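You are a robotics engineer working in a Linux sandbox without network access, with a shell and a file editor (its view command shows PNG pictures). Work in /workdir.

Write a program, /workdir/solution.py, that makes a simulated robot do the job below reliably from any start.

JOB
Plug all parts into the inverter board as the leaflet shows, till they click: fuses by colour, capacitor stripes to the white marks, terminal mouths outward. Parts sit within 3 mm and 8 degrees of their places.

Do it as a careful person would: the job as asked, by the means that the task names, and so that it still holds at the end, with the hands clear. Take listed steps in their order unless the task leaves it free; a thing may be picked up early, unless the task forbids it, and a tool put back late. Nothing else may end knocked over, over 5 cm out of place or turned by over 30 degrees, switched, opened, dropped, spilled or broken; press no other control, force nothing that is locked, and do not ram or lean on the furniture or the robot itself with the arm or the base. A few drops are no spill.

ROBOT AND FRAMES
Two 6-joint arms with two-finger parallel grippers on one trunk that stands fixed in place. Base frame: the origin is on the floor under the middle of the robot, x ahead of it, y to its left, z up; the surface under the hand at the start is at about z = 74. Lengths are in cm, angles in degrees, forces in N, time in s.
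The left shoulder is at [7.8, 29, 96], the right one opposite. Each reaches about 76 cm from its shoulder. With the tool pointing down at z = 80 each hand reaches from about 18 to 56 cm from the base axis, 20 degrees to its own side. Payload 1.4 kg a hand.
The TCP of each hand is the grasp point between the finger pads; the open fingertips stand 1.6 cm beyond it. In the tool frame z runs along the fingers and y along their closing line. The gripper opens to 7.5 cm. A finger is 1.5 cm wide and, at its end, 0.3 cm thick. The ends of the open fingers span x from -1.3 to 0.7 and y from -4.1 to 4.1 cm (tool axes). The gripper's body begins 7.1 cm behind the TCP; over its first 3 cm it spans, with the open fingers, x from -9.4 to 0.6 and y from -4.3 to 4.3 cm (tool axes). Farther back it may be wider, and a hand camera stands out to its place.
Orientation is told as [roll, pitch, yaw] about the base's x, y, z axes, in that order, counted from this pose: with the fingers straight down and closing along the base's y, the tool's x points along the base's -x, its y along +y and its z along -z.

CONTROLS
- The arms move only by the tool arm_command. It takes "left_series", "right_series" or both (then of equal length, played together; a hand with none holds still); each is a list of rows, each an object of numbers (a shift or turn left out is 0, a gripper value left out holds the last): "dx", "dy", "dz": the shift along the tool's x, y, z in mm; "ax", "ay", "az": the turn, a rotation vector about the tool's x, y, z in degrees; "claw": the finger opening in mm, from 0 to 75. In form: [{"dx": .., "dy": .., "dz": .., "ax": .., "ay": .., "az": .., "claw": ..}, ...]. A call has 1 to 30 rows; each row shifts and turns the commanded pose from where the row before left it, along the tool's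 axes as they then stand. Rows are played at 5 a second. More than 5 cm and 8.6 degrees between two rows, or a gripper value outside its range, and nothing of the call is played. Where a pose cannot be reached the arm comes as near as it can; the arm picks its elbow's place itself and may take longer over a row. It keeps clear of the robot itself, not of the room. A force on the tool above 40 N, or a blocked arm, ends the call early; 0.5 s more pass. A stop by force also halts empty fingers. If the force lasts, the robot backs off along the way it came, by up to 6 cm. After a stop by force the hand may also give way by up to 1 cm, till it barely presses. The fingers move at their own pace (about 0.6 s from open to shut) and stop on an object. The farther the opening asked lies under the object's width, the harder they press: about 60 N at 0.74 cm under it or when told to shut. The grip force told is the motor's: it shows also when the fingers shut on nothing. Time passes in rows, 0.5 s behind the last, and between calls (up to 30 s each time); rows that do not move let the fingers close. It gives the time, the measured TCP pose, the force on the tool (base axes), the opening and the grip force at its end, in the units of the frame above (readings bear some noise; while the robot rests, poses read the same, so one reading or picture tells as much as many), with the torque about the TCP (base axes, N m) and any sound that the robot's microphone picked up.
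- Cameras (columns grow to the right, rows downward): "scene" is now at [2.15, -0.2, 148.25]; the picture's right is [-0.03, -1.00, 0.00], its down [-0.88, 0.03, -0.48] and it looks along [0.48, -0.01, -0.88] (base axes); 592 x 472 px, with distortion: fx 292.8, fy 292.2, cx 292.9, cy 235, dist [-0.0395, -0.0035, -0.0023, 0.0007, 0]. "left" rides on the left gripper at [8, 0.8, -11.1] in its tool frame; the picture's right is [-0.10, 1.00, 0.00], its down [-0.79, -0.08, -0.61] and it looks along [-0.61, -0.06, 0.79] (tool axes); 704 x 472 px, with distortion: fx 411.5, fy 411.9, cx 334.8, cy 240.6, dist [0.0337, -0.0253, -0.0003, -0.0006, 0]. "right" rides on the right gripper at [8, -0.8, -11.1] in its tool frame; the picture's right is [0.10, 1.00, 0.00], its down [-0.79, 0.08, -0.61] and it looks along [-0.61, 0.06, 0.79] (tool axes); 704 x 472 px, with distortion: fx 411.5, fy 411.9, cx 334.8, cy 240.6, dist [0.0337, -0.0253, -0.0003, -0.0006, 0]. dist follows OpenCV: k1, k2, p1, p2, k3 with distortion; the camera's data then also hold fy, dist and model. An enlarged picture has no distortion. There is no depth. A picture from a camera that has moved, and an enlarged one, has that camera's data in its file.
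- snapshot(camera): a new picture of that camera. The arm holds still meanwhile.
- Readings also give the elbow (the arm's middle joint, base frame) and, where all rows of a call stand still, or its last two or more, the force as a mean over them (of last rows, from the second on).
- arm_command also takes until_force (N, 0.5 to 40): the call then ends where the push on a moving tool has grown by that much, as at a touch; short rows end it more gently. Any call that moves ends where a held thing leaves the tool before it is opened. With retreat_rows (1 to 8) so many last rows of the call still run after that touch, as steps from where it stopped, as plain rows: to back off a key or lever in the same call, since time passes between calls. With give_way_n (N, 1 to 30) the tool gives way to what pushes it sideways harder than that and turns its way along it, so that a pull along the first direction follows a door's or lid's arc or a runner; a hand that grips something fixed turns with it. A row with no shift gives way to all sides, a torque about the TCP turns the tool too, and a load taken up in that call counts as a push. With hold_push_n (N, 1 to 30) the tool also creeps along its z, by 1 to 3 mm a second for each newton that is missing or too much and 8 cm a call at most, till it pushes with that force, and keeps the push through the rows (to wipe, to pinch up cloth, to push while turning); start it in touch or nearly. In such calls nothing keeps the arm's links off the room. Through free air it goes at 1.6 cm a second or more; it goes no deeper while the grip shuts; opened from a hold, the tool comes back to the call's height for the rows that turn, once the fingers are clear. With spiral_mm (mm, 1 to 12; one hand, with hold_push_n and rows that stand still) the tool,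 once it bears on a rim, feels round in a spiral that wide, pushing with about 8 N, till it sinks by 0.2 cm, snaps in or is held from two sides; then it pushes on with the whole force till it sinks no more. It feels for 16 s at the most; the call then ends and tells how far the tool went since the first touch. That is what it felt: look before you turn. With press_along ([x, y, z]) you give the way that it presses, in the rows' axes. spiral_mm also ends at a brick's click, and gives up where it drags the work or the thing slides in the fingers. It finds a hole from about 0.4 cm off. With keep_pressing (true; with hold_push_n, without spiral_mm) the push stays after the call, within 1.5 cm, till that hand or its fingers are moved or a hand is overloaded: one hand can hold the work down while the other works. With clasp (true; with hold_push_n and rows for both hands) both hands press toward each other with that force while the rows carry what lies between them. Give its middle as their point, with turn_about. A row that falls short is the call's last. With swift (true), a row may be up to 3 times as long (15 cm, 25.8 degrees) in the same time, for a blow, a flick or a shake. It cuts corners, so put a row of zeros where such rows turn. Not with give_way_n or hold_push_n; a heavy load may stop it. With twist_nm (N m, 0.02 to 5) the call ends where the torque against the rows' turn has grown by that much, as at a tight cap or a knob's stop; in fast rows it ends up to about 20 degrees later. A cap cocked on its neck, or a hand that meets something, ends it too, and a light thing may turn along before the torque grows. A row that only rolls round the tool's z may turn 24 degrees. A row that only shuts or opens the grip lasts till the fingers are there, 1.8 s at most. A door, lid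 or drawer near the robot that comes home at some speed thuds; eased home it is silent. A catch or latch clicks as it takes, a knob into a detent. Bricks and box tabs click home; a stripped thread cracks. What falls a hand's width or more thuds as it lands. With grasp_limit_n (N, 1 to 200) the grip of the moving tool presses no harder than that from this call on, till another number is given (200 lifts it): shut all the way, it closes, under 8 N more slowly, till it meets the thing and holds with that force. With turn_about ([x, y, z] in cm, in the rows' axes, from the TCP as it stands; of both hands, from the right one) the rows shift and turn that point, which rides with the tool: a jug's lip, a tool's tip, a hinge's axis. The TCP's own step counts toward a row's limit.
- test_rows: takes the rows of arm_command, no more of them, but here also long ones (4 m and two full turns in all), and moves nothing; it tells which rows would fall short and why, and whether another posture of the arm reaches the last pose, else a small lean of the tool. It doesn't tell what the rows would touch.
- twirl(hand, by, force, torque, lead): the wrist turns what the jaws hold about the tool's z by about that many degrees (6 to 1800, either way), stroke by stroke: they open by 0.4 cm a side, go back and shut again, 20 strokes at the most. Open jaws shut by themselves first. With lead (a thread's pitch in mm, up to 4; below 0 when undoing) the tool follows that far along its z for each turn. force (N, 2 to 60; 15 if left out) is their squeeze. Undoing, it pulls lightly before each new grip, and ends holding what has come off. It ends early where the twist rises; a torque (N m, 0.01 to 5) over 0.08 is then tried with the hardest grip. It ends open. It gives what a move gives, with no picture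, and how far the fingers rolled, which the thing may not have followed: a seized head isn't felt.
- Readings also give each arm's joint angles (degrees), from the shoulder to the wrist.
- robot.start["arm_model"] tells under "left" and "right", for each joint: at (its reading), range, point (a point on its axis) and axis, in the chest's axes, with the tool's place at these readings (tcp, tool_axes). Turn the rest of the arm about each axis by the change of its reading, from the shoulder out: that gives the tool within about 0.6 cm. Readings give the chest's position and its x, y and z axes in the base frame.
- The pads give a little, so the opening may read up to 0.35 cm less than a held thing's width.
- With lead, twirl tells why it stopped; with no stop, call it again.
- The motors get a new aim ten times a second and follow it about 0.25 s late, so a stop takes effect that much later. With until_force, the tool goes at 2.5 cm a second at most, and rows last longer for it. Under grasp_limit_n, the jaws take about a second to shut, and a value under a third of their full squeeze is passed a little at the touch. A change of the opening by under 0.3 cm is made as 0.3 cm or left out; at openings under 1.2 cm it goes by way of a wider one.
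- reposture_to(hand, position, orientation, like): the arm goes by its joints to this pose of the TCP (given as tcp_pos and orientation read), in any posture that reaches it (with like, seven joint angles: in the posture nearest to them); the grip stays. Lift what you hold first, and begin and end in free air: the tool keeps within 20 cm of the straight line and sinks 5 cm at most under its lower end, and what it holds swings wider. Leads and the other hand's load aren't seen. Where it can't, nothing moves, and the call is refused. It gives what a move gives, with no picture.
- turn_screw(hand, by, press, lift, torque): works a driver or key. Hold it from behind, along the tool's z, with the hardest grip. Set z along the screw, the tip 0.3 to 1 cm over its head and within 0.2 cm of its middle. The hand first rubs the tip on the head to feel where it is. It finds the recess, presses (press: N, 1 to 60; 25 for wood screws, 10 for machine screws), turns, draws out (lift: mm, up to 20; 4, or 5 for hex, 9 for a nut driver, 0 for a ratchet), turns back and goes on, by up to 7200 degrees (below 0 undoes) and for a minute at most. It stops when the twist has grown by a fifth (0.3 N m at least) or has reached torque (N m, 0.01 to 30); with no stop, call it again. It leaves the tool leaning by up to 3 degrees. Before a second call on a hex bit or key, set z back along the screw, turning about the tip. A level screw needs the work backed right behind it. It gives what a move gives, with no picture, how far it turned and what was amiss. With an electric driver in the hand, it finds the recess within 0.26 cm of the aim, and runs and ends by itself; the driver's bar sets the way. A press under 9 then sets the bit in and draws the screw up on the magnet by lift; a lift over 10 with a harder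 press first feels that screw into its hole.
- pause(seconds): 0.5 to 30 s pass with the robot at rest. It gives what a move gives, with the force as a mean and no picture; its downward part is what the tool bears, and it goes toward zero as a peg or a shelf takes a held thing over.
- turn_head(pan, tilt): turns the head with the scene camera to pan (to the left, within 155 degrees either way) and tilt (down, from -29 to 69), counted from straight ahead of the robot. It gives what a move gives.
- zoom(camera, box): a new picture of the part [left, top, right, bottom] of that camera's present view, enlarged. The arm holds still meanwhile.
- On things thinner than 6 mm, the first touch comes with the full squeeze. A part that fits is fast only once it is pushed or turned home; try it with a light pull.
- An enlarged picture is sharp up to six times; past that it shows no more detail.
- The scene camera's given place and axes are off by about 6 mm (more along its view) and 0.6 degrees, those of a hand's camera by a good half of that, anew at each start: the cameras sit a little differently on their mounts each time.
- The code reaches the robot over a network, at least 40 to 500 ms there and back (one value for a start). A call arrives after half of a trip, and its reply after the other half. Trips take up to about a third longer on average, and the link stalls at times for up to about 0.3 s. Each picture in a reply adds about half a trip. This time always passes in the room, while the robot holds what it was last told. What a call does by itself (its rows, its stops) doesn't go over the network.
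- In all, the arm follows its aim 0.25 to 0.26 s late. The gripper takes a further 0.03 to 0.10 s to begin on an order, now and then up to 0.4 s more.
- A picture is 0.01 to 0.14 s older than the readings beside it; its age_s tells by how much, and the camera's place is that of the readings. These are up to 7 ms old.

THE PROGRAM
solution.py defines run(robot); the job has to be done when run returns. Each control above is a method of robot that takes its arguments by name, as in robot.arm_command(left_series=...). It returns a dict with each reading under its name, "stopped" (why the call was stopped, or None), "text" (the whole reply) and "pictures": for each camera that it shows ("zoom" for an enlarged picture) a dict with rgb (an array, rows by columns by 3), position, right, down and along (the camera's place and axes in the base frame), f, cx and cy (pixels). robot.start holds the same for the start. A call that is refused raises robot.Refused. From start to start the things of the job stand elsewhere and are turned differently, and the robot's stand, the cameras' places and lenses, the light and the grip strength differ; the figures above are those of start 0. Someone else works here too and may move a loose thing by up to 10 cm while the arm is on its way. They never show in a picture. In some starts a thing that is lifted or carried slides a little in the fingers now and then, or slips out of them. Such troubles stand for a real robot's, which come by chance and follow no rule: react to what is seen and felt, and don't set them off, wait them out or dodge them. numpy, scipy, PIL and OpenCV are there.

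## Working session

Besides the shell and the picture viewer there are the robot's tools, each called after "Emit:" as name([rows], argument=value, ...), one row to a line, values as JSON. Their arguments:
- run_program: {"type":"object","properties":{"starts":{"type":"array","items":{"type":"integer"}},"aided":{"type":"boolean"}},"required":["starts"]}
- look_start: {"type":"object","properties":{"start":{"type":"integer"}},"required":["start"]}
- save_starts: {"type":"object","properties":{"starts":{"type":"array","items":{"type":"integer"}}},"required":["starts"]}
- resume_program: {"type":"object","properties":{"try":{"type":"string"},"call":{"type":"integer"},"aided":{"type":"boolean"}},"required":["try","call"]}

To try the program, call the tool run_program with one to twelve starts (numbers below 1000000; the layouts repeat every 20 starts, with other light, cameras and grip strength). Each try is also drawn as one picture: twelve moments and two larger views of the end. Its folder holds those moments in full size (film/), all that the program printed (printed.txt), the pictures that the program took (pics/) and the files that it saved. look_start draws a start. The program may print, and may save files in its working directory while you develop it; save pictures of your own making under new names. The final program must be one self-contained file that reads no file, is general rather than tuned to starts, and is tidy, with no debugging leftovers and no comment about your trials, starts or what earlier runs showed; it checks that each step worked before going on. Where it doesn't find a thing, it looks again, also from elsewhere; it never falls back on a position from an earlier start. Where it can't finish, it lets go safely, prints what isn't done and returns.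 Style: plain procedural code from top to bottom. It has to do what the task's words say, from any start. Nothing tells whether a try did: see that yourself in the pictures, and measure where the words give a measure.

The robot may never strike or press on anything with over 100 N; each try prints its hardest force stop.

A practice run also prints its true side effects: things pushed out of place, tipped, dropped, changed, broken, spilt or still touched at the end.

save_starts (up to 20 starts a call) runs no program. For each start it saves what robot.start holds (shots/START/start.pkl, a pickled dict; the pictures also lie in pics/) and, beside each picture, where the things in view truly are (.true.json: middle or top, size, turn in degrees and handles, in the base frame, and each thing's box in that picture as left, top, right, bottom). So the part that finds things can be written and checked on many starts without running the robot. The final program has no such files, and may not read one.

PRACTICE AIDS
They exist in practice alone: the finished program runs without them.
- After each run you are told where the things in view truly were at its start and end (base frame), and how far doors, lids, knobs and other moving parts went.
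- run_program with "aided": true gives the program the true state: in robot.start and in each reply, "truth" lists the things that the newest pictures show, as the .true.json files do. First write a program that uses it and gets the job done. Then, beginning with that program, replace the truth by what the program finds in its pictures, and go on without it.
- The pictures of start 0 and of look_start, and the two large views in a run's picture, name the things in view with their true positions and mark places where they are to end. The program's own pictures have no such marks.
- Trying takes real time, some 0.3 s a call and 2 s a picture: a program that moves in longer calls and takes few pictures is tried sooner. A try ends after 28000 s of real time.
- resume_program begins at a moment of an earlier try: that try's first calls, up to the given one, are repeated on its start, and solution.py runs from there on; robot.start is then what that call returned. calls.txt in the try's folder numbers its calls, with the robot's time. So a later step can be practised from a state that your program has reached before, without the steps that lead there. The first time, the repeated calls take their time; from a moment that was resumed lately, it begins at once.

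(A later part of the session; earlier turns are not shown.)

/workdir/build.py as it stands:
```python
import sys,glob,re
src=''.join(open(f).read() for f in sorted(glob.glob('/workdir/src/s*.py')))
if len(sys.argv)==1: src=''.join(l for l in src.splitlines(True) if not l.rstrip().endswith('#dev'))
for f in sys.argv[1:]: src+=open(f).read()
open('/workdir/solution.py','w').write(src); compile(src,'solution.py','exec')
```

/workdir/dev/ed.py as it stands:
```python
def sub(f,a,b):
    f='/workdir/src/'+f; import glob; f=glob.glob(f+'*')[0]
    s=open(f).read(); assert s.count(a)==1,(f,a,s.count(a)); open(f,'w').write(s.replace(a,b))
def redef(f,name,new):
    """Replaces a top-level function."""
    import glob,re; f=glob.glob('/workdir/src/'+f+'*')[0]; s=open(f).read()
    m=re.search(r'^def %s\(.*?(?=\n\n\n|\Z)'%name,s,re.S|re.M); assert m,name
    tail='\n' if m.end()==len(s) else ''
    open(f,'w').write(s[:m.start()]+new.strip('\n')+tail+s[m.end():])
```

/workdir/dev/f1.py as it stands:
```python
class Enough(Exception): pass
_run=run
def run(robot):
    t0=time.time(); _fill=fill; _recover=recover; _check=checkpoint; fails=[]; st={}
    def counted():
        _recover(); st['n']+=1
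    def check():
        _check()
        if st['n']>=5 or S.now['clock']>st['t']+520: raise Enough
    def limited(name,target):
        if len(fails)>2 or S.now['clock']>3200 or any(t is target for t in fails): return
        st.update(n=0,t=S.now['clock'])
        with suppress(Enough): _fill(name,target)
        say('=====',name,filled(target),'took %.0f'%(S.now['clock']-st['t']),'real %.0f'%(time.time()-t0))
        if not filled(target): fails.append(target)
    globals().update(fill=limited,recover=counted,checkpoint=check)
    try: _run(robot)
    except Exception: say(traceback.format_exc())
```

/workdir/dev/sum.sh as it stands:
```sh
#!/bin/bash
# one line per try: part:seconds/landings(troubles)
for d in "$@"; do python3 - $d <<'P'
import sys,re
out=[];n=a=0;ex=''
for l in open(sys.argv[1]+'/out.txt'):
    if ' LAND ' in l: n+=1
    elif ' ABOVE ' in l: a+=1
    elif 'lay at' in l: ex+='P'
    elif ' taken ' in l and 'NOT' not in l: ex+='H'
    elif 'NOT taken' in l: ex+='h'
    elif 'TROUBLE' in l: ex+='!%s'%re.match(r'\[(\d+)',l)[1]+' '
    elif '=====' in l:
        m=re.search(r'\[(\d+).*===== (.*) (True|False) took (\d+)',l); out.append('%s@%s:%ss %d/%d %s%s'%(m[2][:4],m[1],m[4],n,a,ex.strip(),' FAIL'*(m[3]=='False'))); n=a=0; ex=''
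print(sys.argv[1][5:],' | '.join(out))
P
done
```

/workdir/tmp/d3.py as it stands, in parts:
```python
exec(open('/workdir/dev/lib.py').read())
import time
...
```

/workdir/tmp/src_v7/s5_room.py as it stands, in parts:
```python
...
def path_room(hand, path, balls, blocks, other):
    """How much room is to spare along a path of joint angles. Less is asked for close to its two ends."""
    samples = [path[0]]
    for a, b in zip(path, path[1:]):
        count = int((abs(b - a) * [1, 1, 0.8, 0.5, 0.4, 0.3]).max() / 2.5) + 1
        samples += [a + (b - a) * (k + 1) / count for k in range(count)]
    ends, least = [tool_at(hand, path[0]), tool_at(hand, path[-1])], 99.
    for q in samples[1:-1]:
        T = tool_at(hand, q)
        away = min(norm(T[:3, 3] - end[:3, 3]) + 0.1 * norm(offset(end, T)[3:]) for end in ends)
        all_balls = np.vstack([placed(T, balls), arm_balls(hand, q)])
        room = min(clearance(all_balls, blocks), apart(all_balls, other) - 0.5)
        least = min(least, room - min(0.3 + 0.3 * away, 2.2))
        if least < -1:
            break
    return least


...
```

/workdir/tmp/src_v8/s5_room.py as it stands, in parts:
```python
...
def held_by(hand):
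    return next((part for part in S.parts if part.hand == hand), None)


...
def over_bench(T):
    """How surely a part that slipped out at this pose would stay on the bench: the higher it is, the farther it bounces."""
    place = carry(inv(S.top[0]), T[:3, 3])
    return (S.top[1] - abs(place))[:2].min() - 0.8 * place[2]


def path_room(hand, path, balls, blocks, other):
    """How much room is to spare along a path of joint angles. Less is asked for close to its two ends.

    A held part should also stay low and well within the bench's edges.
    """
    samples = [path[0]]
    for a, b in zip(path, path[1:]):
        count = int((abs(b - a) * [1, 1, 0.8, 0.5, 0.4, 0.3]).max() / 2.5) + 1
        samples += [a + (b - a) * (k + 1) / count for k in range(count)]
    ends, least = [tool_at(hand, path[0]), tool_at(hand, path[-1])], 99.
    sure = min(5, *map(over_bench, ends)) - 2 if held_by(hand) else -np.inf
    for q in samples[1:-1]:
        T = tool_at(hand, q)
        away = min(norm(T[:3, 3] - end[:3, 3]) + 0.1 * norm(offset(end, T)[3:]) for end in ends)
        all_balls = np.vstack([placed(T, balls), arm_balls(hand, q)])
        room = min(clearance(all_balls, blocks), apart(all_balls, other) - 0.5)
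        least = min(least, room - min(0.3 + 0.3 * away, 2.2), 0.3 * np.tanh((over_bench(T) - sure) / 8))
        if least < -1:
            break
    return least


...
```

Emit:
run_program(starts=[52,58,59,56,68,73], aided=true)

```text
start 52: the program ran to its end; ended at 1 s after 1 calls; force stops 0; side effects: none; picture: runs/043_start52/film.png
truly, at the start (base frame, cm): smoothing capacitor middle [64.8, 28.1, 75.2], turned 47.0 degrees; smoothing capacitor middle [39.7, 15.2, 77.0], turned -88.0 degrees; smoothing capacitor middle [46.9, 15.4, 77.0], turned -88.0 degrees; heat sink middle [25.3, -18.1, 75.2], turned 32.0 degrees; drive transformer middle [58.8, -3.1, 75.5], turned -125.0 degrees; ring choke middle [51.5, 30.1, 74.8], turned -78.0 degrees; changeover relay middle [54.9, -10.3, 75.0], turned 159.0 degrees; changeover relay middle [25.7, -4.1, 75.0], turned 174.0 degrees; blade fuse middle [32.4, 21.8, 75.9], turned -88.0 degrees; blade fuse middle [46.8, 22.2, 75.9], turned -88.0 degrees; blade fuse middle [32.5, 15.0, 75.9], turned -88.0 degrees; driver module middle [30.7, 4.2, 74.6], turned 26.0 degrees; terminal plug middle [42.6, -33.6, 75.9], turned -89.0 degrees; terminal plug middle [28.2, -33.9, 75.9], turned -89.0 degrees; multimeter middle [28.5, 51.5, 75.1], turned -90.0 degrees; tray middle [34.5, 39.0, 75.1], turned -90.0 degrees
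truly, at the end (base frame, cm): smoothing capacitor middle [64.8, 28.1, 75.2], turned 47.0 degrees; smoothing capacitor middle [39.7, 15.2, 77.0], turned -88.0 degrees; smoothing capacitor middle [46.9, 15.4, 77.0], turned -88.0 degrees; heat sink middle [25.3, -18.1, 75.2], turned 32.0 degrees; drive transformer middle [58.8, -3.1, 75.5], turned -125.0 degrees; ring choke middle [51.5, 30.1, 74.8], turned -78.0 degrees; changeover relay middle [54.9, -10.3, 75.0], turned 159.0 degrees; changeover relay middle [25.7, -4.1, 75.0], turned 174.0 degrees; blade fuse middle [32.4, 21.8, 75.9], turned -88.0 degrees; blade fuse middle [46.8, 22.2, 75.9], turned -88.0 degrees; blade fuse middle [32.5, 15.0, 75.9], turned -88.0 degrees; driver module middle [30.7, 4.2, 74.6], turned 26.0 degrees; terminal plug middle [42.6, -33.6, 75.9], turned -89.0 degrees; terminal plug middle [28.2, -33.9, 75.9], turned -89.0 degrees; multimeter middle [28.5, 51.5, 75.1], turned -90.0 degrees; tray middle [34.5, 39.0, 75.1], turned -90.0 degrees

start 58: the program ran to its end; ended at 1 s after 1 calls; force stops 0; side effects: none; picture: runs/043_start58/film.png
truly, at the start (base frame, cm): smoothing capacitor middle [58.2, 32.3, 75.2], turned -23.0 degrees; smoothing capacitor middle [33.0, 21.0, 77.0], turned -93.0 degrees; smoothing capacitor middle [40.2, 20.6, 77.0], turned -93.0 degrees; heat sink middle [24.2, -13.2, 75.2], turned -177.0 degrees; drive transformer middle [22.4, 3.7, 75.5], turned 49.0 degrees; ring choke middle [23.2, 12.8, 74.8], turned -61.0 degrees; changeover relay middle [48.6, -14.4, 75.0], turned -107.0 degrees; changeover relay middle [62.1, -25.7, 75.0], turned 132.0 degrees; blade fuse middle [26.7, 34.4, 74.4], turned 19.0 degrees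; blade fuse middle [44.0, 35.0, 74.4], turned 136.0 degrees; blade fuse middle [25.9, 21.4, 75.9], turned -93.0 degrees; driver module middle [54.8, -25.2, 74.6], turned 130.0 degrees; terminal plug middle [37.1, -29.2, 75.9], turned -93.0 degrees; terminal plug middle [22.0, -6.1, 74.8], turned 0.0 degrees; parts holder middle [36.8, 24.2, 74.7], turned -93.0 degrees; parts holder middle [33.7, -25.6, 74.7], turned -93.0 degrees
truly, at the end (base frame, cm): smoothing capacitor middle [58.2, 32.3, 75.2], turned -23.0 degrees; smoothing capacitor middle [33.0, 21.0, 77.0], turned -93.0 degrees; smoothing capacitor middle [40.2, 20.6, 77.0], turned -93.0 degrees; heat sink middle [24.2, -13.2, 75.2], turned -177.0 degrees; drive transformer middle [22.4, 3.7, 75.5], turned 49.0 degrees; ring choke middle [23.2, 12.8, 74.8], turned -61.0 degrees; changeover relay middle [48.6, -14.4, 75.0], turned -107.0 degrees; changeover relay middle [62.1, -25.7, 75.0], turned 132.0 degrees; blade fuse middle [26.7, 34.4, 74.4], turned 19.0 degrees; blade fuse middle [44.0, 35.0, 74.4], turned 136.0 degrees; blade fuse middle [25.9, 21.4, 75.9], turned -93.0 degrees; driver module middle [54.8, -25.2, 74.6], turned 130.0 degrees; terminal plug middle [37.1, -29.2, 75.9], turned -93.0 degrees; terminal plug middle [22.0, -6.1, 74.8], turned 0.0 degrees; parts holder middle [36.8, 24.2, 74.7], turned -93.0 degrees; parts holder middle [33.7, -25.6, 74.7], turned -93.0 degrees

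start 59: the program ran to its end; ended at 1 s after 1 calls; force stops 0; side effects: none; picture: runs/043_start59/film.png
truly, at the start (base frame, cm): smoothing capacitor middle [66.6, 24.2, 75.2], turned -63.0 degrees; smoothing capacitor middle [41.9, 21.8, 77.0], turned -90.0 degrees; smoothing capacitor middle [49.1, 21.8, 77.0], turned -90.0 degrees; heat sink middle [60.9, -23.1, 75.2], turned 60.0 degrees; drive transformer middle [59.0, -13.5, 75.5], turned -113.0 degrees; ring choke middle [33.0, 4.0, 74.8], turned -34.0 degrees; changeover relay middle [35.1, -11.7, 75.0], turned 7.0 degrees; changeover relay middle [61.7, -1.3, 75.0], turned 52.0 degrees; blade fuse middle [33.2, 34.0, 74.4], turned 131.0 degrees; blade fuse middle [64.8, 31.7, 74.4], turned 120.0 degrees; blade fuse middle [34.7, 21.8, 75.9], turned -90.0 degrees; driver module middle [31.8, -4.0, 74.6], turned 1.0 degrees; terminal plug middle [43.8, -26.5, 75.9], turned -89.0 degrees; terminal plug middle [29.4, -26.6, 75.9], turned -89.0 degrees; parts holder middle [40.2, -23.1, 74.7], turned -89.0 degrees; multimeter middle [33.5, 56.5, 75.1], turned -90.0 degrees
truly, at the end (base frame, cm): smoothing capacitor middle [66.6, 24.2, 75.2], turned -63.0 degrees; smoothing capacitor middle [41.9, 21.8, 77.0], turned -90.0 degrees; smoothing capacitor middle [49.1, 21.8, 77.0], turned -90.0 degrees; heat sink middle [60.9, -23.1, 75.2], turned 60.0 degrees; drive transformer middle [59.0, -13.5, 75.5], turned -113.0 degrees; ring choke middle [33.0, 4.0, 74.8], turned -34.0 degrees; changeover relay middle [35.1, -11.7, 75.0], turned 7.0 degrees; changeover relay middle [61.7, -1.3, 75.0], turned 52.0 degrees; blade fuse middle [33.2, 34.0, 74.4], turned 131.0 degrees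; blade fuse middle [64.8, 31.7, 74.4], turned 120.0 degrees; blade fuse middle [34.7, 21.8, 75.9], turned -90.0 degrees; driver module middle [31.8, -4.0, 74.6], turned 1.0 degrees; terminal plug middle [43.8, -26.5, 75.9], turned -89.0 degrees; terminal plug middle [29.4, -26.6, 75.9], turned -89.0 degrees; parts holder middle [40.2, -23.1, 74.7], turned -89.0 degrees; multimeter middle [33.5, 56.5, 75.1], turned -90.0 degrees

start 56: the program ran to its end; ended at 1 s after 1 calls; force stops 0; side effects: none; picture: runs/043_start56/film.png
truly, at the start (base frame, cm): smoothing capacitor middle [59.8, 32.7, 75.2], turned -24.0 degrees; smoothing capacitor middle [30.9, 24.1, 77.0], turned -81.0 degrees; smoothing capacitor middle [38.0, 25.2, 77.0], turned -81.0 degrees; heat sink middle [45.2, -23.0, 76.7], turned -90.0 degrees; ring choke middle [53.2, 17.6, 74.8], turned 169.0 degrees; changeover relay middle [52.3, 11.4, 75.0], turned 65.0 degrees; changeover relay middle [51.5, -2.2, 75.0], turned 136.0 degrees; blade fuse middle [22.8, 39.9, 74.4], turned -75.0 degrees; blade fuse middle [54.8, 41.7, 74.4], turned -12.0 degrees; blade fuse middle [23.8, 23.1, 75.9], turned -81.0 degrees; driver module middle [24.7, 10.9, 74.6], turned -35.0 degrees; terminal plug middle [38.0, -23.1, 75.9], turned -90.0 degrees; terminal plug middle [23.6, -23.1, 75.9], turned -90.0 degrees; parts holder middle [34.0, 28.0, 74.7], turned -81.0 degrees; parts holder middle [34.4, -19.7, 74.7], turned -90.0 degrees; tray middle [29.5, 49.0, 75.1], turned -90.0 degrees
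truly, at the end (base frame, cm): smoothing capacitor middle [59.8, 32.7, 75.2], turned -24.0 degrees; smoothing capacitor middle [30.9, 24.1, 77.0], turned -81.0 degrees; smoothing capacitor middle [38.0, 25.2, 77.0], turned -81.0 degrees; heat sink middle [45.2, -23.0, 76.7], turned -90.0 degrees; ring choke middle [53.2, 17.6, 74.8], turned 169.0 degrees; changeover relay middle [52.3, 11.4, 75.0], turned 65.0 degrees; changeover relay middle [51.5, -2.2, 75.0], turned 136.0 degrees; blade fuse middle [22.8, 39.9, 74.4], turned -75.0 degrees; blade fuse middle [54.8, 41.7, 74.4], turned -12.0 degrees; blade fuse middle [23.8, 23.1, 75.9], turned -81.0 degrees; driver module middle [24.7, 10.9, 74.6], turned -35.0 degrees; terminal plug middle [38.0, -23.1, 75.9], turned -90.0 degrees; terminal plug middle [23.6, -23.1, 75.9], turned -90.0 degrees; parts holder middle [34.0, 28.0, 74.7], turned -81.0 degrees; parts holder middle [34.4, -19.7, 74.7], turned -90.0 degrees; tray middle [29.5, 49.0, 75.1], turned -90.0 degrees

start 68: the program ran to its end; ended at 1 s after 1 calls; force stops 0; side effects: none; picture: runs/043_start68/film.png
truly, at the start (base frame, cm): smoothing capacitor middle [54.9, 26.6, 75.2], turned -38.0 degrees; smoothing capacitor middle [31.9, 16.8, 77.0], turned -90.0 degrees; smoothing capacitor middle [41.7, 12.6, 75.2], turned 88.0 degrees; heat sink middle [60.0, -32.5, 75.2], turned -149.0 degrees; drive transformer middle [54.9, -15.6, 75.5], turned -103.0 degrees; ring choke middle [20.6, 0.3, 74.8], turned 11.0 degrees; changeover relay middle [54.4, -21.7, 75.0], turned 112.0 degrees; changeover relay middle [52.5, -4.3, 75.0], turned 161.0 degrees; blade fuse middle [26.9, 30.1, 74.4], turned 83.0 degrees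; blade fuse middle [39.1, 23.6, 75.9], turned -90.0 degrees; blade fuse middle [24.7, 16.8, 75.9], turned -90.0 degrees; driver module middle [22.4, -15.6, 74.6], turned 6.0 degrees; terminal plug middle [36.9, -33.4, 75.9], turned -99.0 degrees; terminal plug middle [22.6, -31.2, 75.9], turned -99.0 degrees; parts holder middle [35.5, 20.2, 74.7], turned -90.0 degrees; parts holder middle [33.8, -29.5, 74.7], turned -99.0 degrees
truly, at the end (base frame, cm): smoothing capacitor middle [54.9, 26.6, 75.2], turned -38.0 degrees; smoothing capacitor middle [31.9, 16.8, 77.0], turned -90.0 degrees; smoothing capacitor middle [41.7, 12.6, 75.2], turned 88.0 degrees; heat sink middle [60.0, -32.5, 75.2], turned -149.0 degrees; drive transformer middle [54.9, -15.6, 75.5], turned -103.0 degrees; ring choke middle [20.6, 0.3, 74.8], turned 11.0 degrees; changeover relay middle [54.4, -21.7, 75.0], turned 112.0 degrees; changeover relay middle [52.5, -4.3, 75.0], turned 161.0 degrees; blade fuse middle [26.9, 30.1, 74.4], turned 83.0 degrees; blade fuse middle [39.1, 23.6, 75.9], turned -90.0 degrees; blade fuse middle [24.7, 16.8, 75.9], turned -90.0 degrees; driver module middle [22.4, -15.6, 74.6], turned 6.0 degrees; terminal plug middle [36.9, -33.4, 75.9], turned -99.0 degrees; terminal plug middle [22.6, -31.2, 75.9], turned -99.0 degrees; parts holder middle [35.5, 20.2, 74.7], turned -90.0 degrees; parts holder middle [33.8, -29.5, 74.7], turned -99.0 degrees

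start 73: the program ran to its end; ended at 1 s after 1 calls; force stops 0; side effects: none; picture: runs/043_start73/film.png
truly, at the start (base frame, cm): smoothing capacitor middle [51.8, 38.9, 75.2], turned -61.0 degrees; smoothing capacitor middle [34.4, 21.2, 77.0], turned -88.0 degrees; smoothing capacitor middle [41.6, 21.5, 77.0], turned -88.0 degrees; heat sink middle [67.1, -21.0, 75.2], turned -173.0 degrees; drive transformer middle [53.0, -14.1, 75.5], turned -77.0 degrees; ring choke middle [19.4, 2.6, 74.8], turned 60.0 degrees; changeover relay middle [54.2, -0.4, 75.0], turned -169.0 degrees; changeover relay middle [26.1, 4.0, 75.0], turned -41.0 degrees; blade fuse middle [27.0, 27.8, 75.9], turned -88.0 degrees; blade fuse middle [41.4, 28.3, 75.9], turned -88.0 degrees; blade fuse middle [18.8, 8.4, 74.4], turned 156.0 degrees; driver module middle [54.5, -30.0, 74.6], turned 162.0 degrees; terminal plug middle [44.1, -17.7, 74.8], turned 60.0 degrees; terminal plug middle [28.0, -8.8, 75.2], turned 180.0 degrees; parts holder middle [37.9, 24.8, 74.7], turned -88.0 degrees; parts holder middle [35.9, -25.5, 74.7], turned -90.0 degrees
truly, at the end (base frame, cm): smoothing capacitor middle [51.8, 38.9, 75.2], turned -61.0 degrees; smoothing capacitor middle [34.4, 21.2, 77.0], turned -88.0 degrees; smoothing capacitor middle [41.6, 21.5, 77.0], turned -88.0 degrees; heat sink middle [67.1, -21.0, 75.2], turned -173.0 degrees; drive transformer middle [53.0, -14.1, 75.5], turned -77.0 degrees; ring choke middle [19.4, 2.6, 74.8], turned 60.0 degrees; changeover relay middle [54.2, -0.4, 75.0], turned -169.0 degrees; changeover relay middle [26.1, 4.0, 75.0], turned -41.0 degrees; blade fuse middle [27.0, 27.8, 75.9], turned -88.0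 degrees; blade fuse middle [41.4, 28.3, 75.9], turned -88.0 degrees; blade fuse middle [18.8, 8.4, 74.4], turned 156.0 degrees; driver module middle [54.5, -30.0, 74.6], turned 162.0 degrees; terminal plug middle [44.1, -17.7, 74.8], turned 60.0 degrees; terminal plug middle [28.0, -8.8, 75.2], turned 180.0 degrees; parts holder middle [37.9, 24.8, 74.7], turned -88.0 degrees; parts holder middle [35.9, -25.5, 74.7], turned -90.0 degrees
```

```bash
cd /workdir; tail -4 runs/043_start52/out.txt; python3 - <<'E'
import sys; sys.path.insert(0,'/workdir/dev')
from ed import *
sub('s5',"""    sure = min(5, *map(over_bench, ends)) - 2 if held_by(hand) else -np.inf
""","")
sub('s5',"""        least = min(least, room - min(0.3 + 0.3 * away, 2.2), 0.3 * np.tanh((over_bench(T) - sure) / 8))
""","""        least = min(least, room - min(0.3 + 0.3 * away, 2.2))
        if held_by(hand):
            least = min(least, 0.3 * np.tanh((over_bench(T) + 2 - min(5, *map(over_bench, ends))) / 8))
""")
E
python3 build.py dev/tail.py dev/f1.py; rm -rf tmp/src_v8; cp -r src tmp/src_v8; rm -rf runs/043_*
```

```text
    place = carry(inv(S.top[0]), T[:3, 3])
                      ^^^^^
AttributeError: 'types.SimpleNamespace' object has no attribute 'top'
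```

Emit:
run_program(starts=[56], aided=true)

```text
start 56: the program ran to its end; ended at 1565 s after 691 calls; force stops 0; side effects: none; picture: runs/044_start56/film.png
truly, at the start (base frame, cm): smoothing capacitor middle [59.8, 32.7, 75.2], turned -24.0 degrees; smoothing capacitor middle [30.9, 24.1, 77.0], turned -81.0 degrees; smoothing capacitor middle [38.0, 25.2, 77.0], turned -81.0 degrees; heat sink middle [45.2, -23.0, 76.7], turned -90.0 degrees; ring choke middle [53.2, 17.6, 74.8], turned 169.0 degrees; changeover relay middle [52.3, 11.4, 75.0], turned 65.0 degrees; changeover relay middle [51.5, -2.2, 75.0], turned 136.0 degrees; blade fuse middle [22.8, 39.9, 74.4], turned -75.0 degrees; blade fuse middle [54.8, 41.7, 74.4], turned -12.0 degrees; blade fuse middle [23.8, 23.1, 75.9], turned -81.0 degrees; driver module middle [24.7, 10.9, 74.6], turned -35.0 degrees; terminal plug middle [38.0, -23.1, 75.9], turned -90.0 degrees; terminal plug middle [23.6, -23.1, 75.9], turned -90.0 degrees; parts holder middle [34.0, 28.0, 74.7], turned -81.0 degrees; parts holder middle [34.4, -19.7, 74.7], turned -90.0 degrees; tray middle [29.5, 49.0, 75.1], turned -90.0 degrees
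truly, at the end (base frame, cm): smoothing capacitor middle [42.7, 15.5, 77.9], turned -90.0 degrees; smoothing capacitor middle [42.7, 5.9, 77.9], turned -90.0 degrees; smoothing capacitor middle [42.7, 10.7, 77.9], turned -90.0 degrees; heat sink middle [42.9, -1.0, 77.5], turned -90.0 degrees; drive transformer middle [37.3, 15.0, 77.4], turned -89.0 degrees; ring choke middle [37.3, 9.1, 77.6], turned -90.0 degrees; changeover relay middle [37.4, 3.5, 78.5], turned -90.0 degrees; changeover relay middle [37.5, -1.5, 78.5], turned -90.0 degrees; blade fuse middle [32.7, 15.7, 78.1], turned -90.0 degrees; blade fuse middle [32.7, 11.2, 78.1], turned -90.0 degrees; blade fuse middle [32.7, 6.9, 78.1], turned -90.0 degrees; driver module middle [32.5, 0.5, 78.2], turned -90.0 degrees; terminal plug middle [37.7, -6.3, 77.7], turned -90.0 degrees; terminal plug middle [32.7, -6.3, 77.7], turned -90.0 degrees; multimeter middle [23.5, 61.5, 75.1], turned -90.0 degrees; tray middle [29.4, 49.5, 75.1], turned -91.0 degrees
Trying again: the grip on the yellow fuse missed
Trying again: the right arm was stopped: out of reach
All parts are plugged in.
```

```bash
cd /workdir; grep "=====" runs/044_start56/out.txt | tail -3; ls -l --time-style=full-iso runs/044_start56/ | sort -k7 | awk '{print $7,$9}' | sed -n '2p;$p'; ls -l --time-style=full-iso solution.py; bash dev/sum.sh runs/044_start56; ps aux --sort=-%cpu | head -4 | cut -c1-200; df -h /workdir | tail -1
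```

```text
[639 1460s] ===== yellow fuse True took 330 real 2255
[662 1512s] ===== terminal True took 42 real 2333
[689 1559s] ===== terminal True took 47 real 2406
00:00:00.000000000 calls.txt
06:31:24.479528834 film
-rw-r--r-- 1 agent agent 118055 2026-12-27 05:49:29.290213633 +0000 solution.py
044_start56 chok@103:120s 1/1 H | tran@136:81s 1/1 H | capa@176:79s 2/2  | capa@199:47s 1/1  | capa@251:128s 1/1 PH | heat@275:43s 1/1  | driv@309:71s 1/1 H | rela@357:106s 2/2 H | rela@421:138s 2/3 H | oran@475:95s 3/3  | gree@514:83s 1/2 H | yell@639:330s 2/3 !524 H!562 PPH | term@662:42s 1/1  | term@689:47s 1/1 
USER       PID %CPU %MEM    VSZ   RSS TTY      STAT START   TIME COMMAND
root      9006  0.9  0.0      0     0 ?        I    Dec26   3:36 [kdamond.0]
root         1  0.6  0.3  68556 15680 ?        S<Ll Dec26   6:28 /process_api --firecracker-init --addr 0.0.0.0:2024 --max-ws-buffer-size 32768 --block-local-connections --log-vsock-port 5002 --contro
/dev/vda        252G  7.8G   74G  10% /
```

```bash
cd /workdir; for d in runs/03[2-4]_* runs/042_* runs/044_*; do echo "$(basename $d) $(grep ===== $d/out.txt | tail -1 | sed 's/=====.*real/real/') $(stat -c %y $d/film.png | cut -c12-19)"; done
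```

```text
032_start11 [720 1624s] real 2339 00:00:00
032_start12 [486 1006s] real 1479 00:00:00
032_start15 [280 586s] real 1037 00:00:00
032_start16 [512 1292s] real 1800 00:00:00
032_start17 [607 1322s] real 2038 00:00:00
032_start18 [558 1181s] real 1843 00:00:00
032_start19 [580 1265s] real 1872 00:00:00
033_start15 [536 1082s] real 1658 00:00:00
033_start22 [684 1432s] real 2082 00:00:00
033_start24 [660 1336s] real 2073 00:00:00
033_start25 [703 1536s] real 2105 00:00:00
033_start28 [762 1734s] real 2437 00:00:00
033_start29 [629 1353s] real 2014 00:00:00
034_start26 [760 1563s] real 2485 00:00:00
034_start27 [667 1205s] real 2047 00:00:00
034_start30 [594 1283s] real 1983 00:00:00
034_start33 [716 1384s] real 2278 00:00:00
034_start34 [745 1388s] real 2280 00:00:00
034_start80 [610 1204s] real 1882 00:00:00
042_start36 [750 1559s] real 2463 00:00:00
042_start37 [749 1296s] real 2115 00:00:00
042_start41 [632 1240s] real 1857 00:00:00
042_start43 [598 1181s] real 1805 00:00:00
042_start46 [683 1292s] real 2061 00:00:00
042_start47 [642 1409s] real 2141 00:00:00
044_start56 [689 1559s] real 2406 00:00:00
```

```bash
cd /workdir; f() { awk -v a=$2 -v b=$3 '{n=substr($1,2)+0; if(n>=a&&n<=b) print}' runs/$1/out.txt | grep -v " held \|every row\|moved \|steered\|ABOVE" | cut -c1-170; }; f 044_start56 514 610 | head -70
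```

```text
[514 1130s] ===== green fuse True took 83 real 1677
[514 1130s] FETCH yellow fuse left cost 13.50 at [23 41 74] lean 22.03 w 2.90
[518 1142s]   examine yellow fuse 1.15 [-.20 -.03 -.02 -.46 -.30 1.37]
[520 1146s]   half way [0.61 -.22 .24 .12 1.12 .27] F=[ 1 -1  2] open 3.58
[521 1148s]   close_in [0.51 -.24 -.42 .21 .87 .17] F=[ 1 -2  6]
[522 1150s]   close_in [0.52 -.22 -.42 .12 .91 .17] F=[-1 -3  7]
[522 1150s]   gripped 3.56 of 2.90
[524 1154s] TROUBLE the grip on the yellow fuse missed
[525 1156s] FETCH yellow fuse left cost 15.56 at [23 41 74] lean 18.00 w 3.29
[528 1162s]   examine yellow fuse 0.98 [0.21 .02 -.06 .61 -.15 -2.64]
[529 1166s]   half way [-.41 -.31 .04 -.09 -.31 .39] F=[1 1 4] open 4.77
[530 1168s]   close_in [-.10 -.15 -.19 .25 .38 .24] F=[ 0 -4  6]
[531 1170s]   gripped 3.19 of 3.29
[533 1172s] OPTIONS yellow fuse left direct 12.16 handover 9.03 limit 12.16
[538 1188s]   taker sees 0.49 [-.06 .12 .01 .13 .08 -.17] q [42 26 129 -37 68 38] [1.74 27 129 12 29 56] rooms [0.31 .31 .31 .31]
[540 1192s]   half way [-.07 -.06 -.08 .02 .38 .14] F=[-1 -2  2] open 5.39
[541 1194s]   close_in [0.30 -.01 -.09 -.33 .52 .28] F=[ 0 -1  2]
[547 1205s] OPTIONS yellow fuse right direct 4.25 handover None limit 12.16
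[559 1242s]  LAND place [0.21 -.11 .52 .48 .65 .62] pin 1.10 F=[-1 -1  8]
[561 1244s]  PRESS 12 place [0.14 -.16 .62 2.06 .67 .77] F=[ 0  0 16] False
[562 1246s]   text: right hand out of reach, approached as far as the arm can: row 1 (row 1: the arm would meet the robot's body; short by 1.2 cm and 2.0 degrees)
[562 1246s] TROUBLE the right arm was stopped: out of reach
[564 1250s] OPTIONS yellow fuse right direct 4.22 handover None limit 12.16
[566 1253s]   side views 18 [1.39 1.39 1.45]
[572 1275s] OPTIONS yellow fuse right direct 12.16 handover None limit 12.16
[572 1275s]   lay at [24 -1.20 76] up [0.00 .00 1.00] lean 37.69
[579 1308s] FETCH yellow fuse left cost 0.84 at [24 -1.20 76] lean 10.00 w 0.86
[583 1320s]   examine yellow fuse 1.17 [-1.17 1.71 -.79 87 4.47 3.04]
[583 1320s] FETCH yellow fuse left cost 14.72 at [23 -1.18 74] lean 17.10 w 2.90
[586 1329s]   examine yellow fuse 1.23 [0.06 -.04 .03 -2.44 -.04 -.56]
[588 1334s]   half way [-.03 .05 .18 -.09 .49 .03] F=[ 4 -6 -1] open 5.37
[589 1336s]   close_in [0.10 .10 -.22 -.01 .67 .02] F=[ 2 -1  5]
[590 1338s]   gripped 2.82 of 2.90
[592 1340s] OPTIONS yellow fuse left direct 15.16 handover None limit 15.16
[592 1340s]   lay at [31 -16 76] up [0.00 1.00 .00] lean 20.41
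[596 1364s] FETCH yellow fuse right cost 4.00 at [31 -16 76] lean 0.00 w 2.90
[600 1378s]   examine yellow fuse 1.02 [0.29 -.09 -.45 -1.68 .11 .37]
[602 1383s]   half way [-.06 .14 -.02 .03 -.17 -.13] F=[0 1 2] open 5.43
[603 1385s]   close_in [0.13 -.07 -.17 .27 .31 .13] F=[1 1 6]
[604 1387s]   gripped 2.79 of 2.90
[606 1389s] OPTIONS yellow fuse right direct 18.16 handover 4.04 limit 18.16
```

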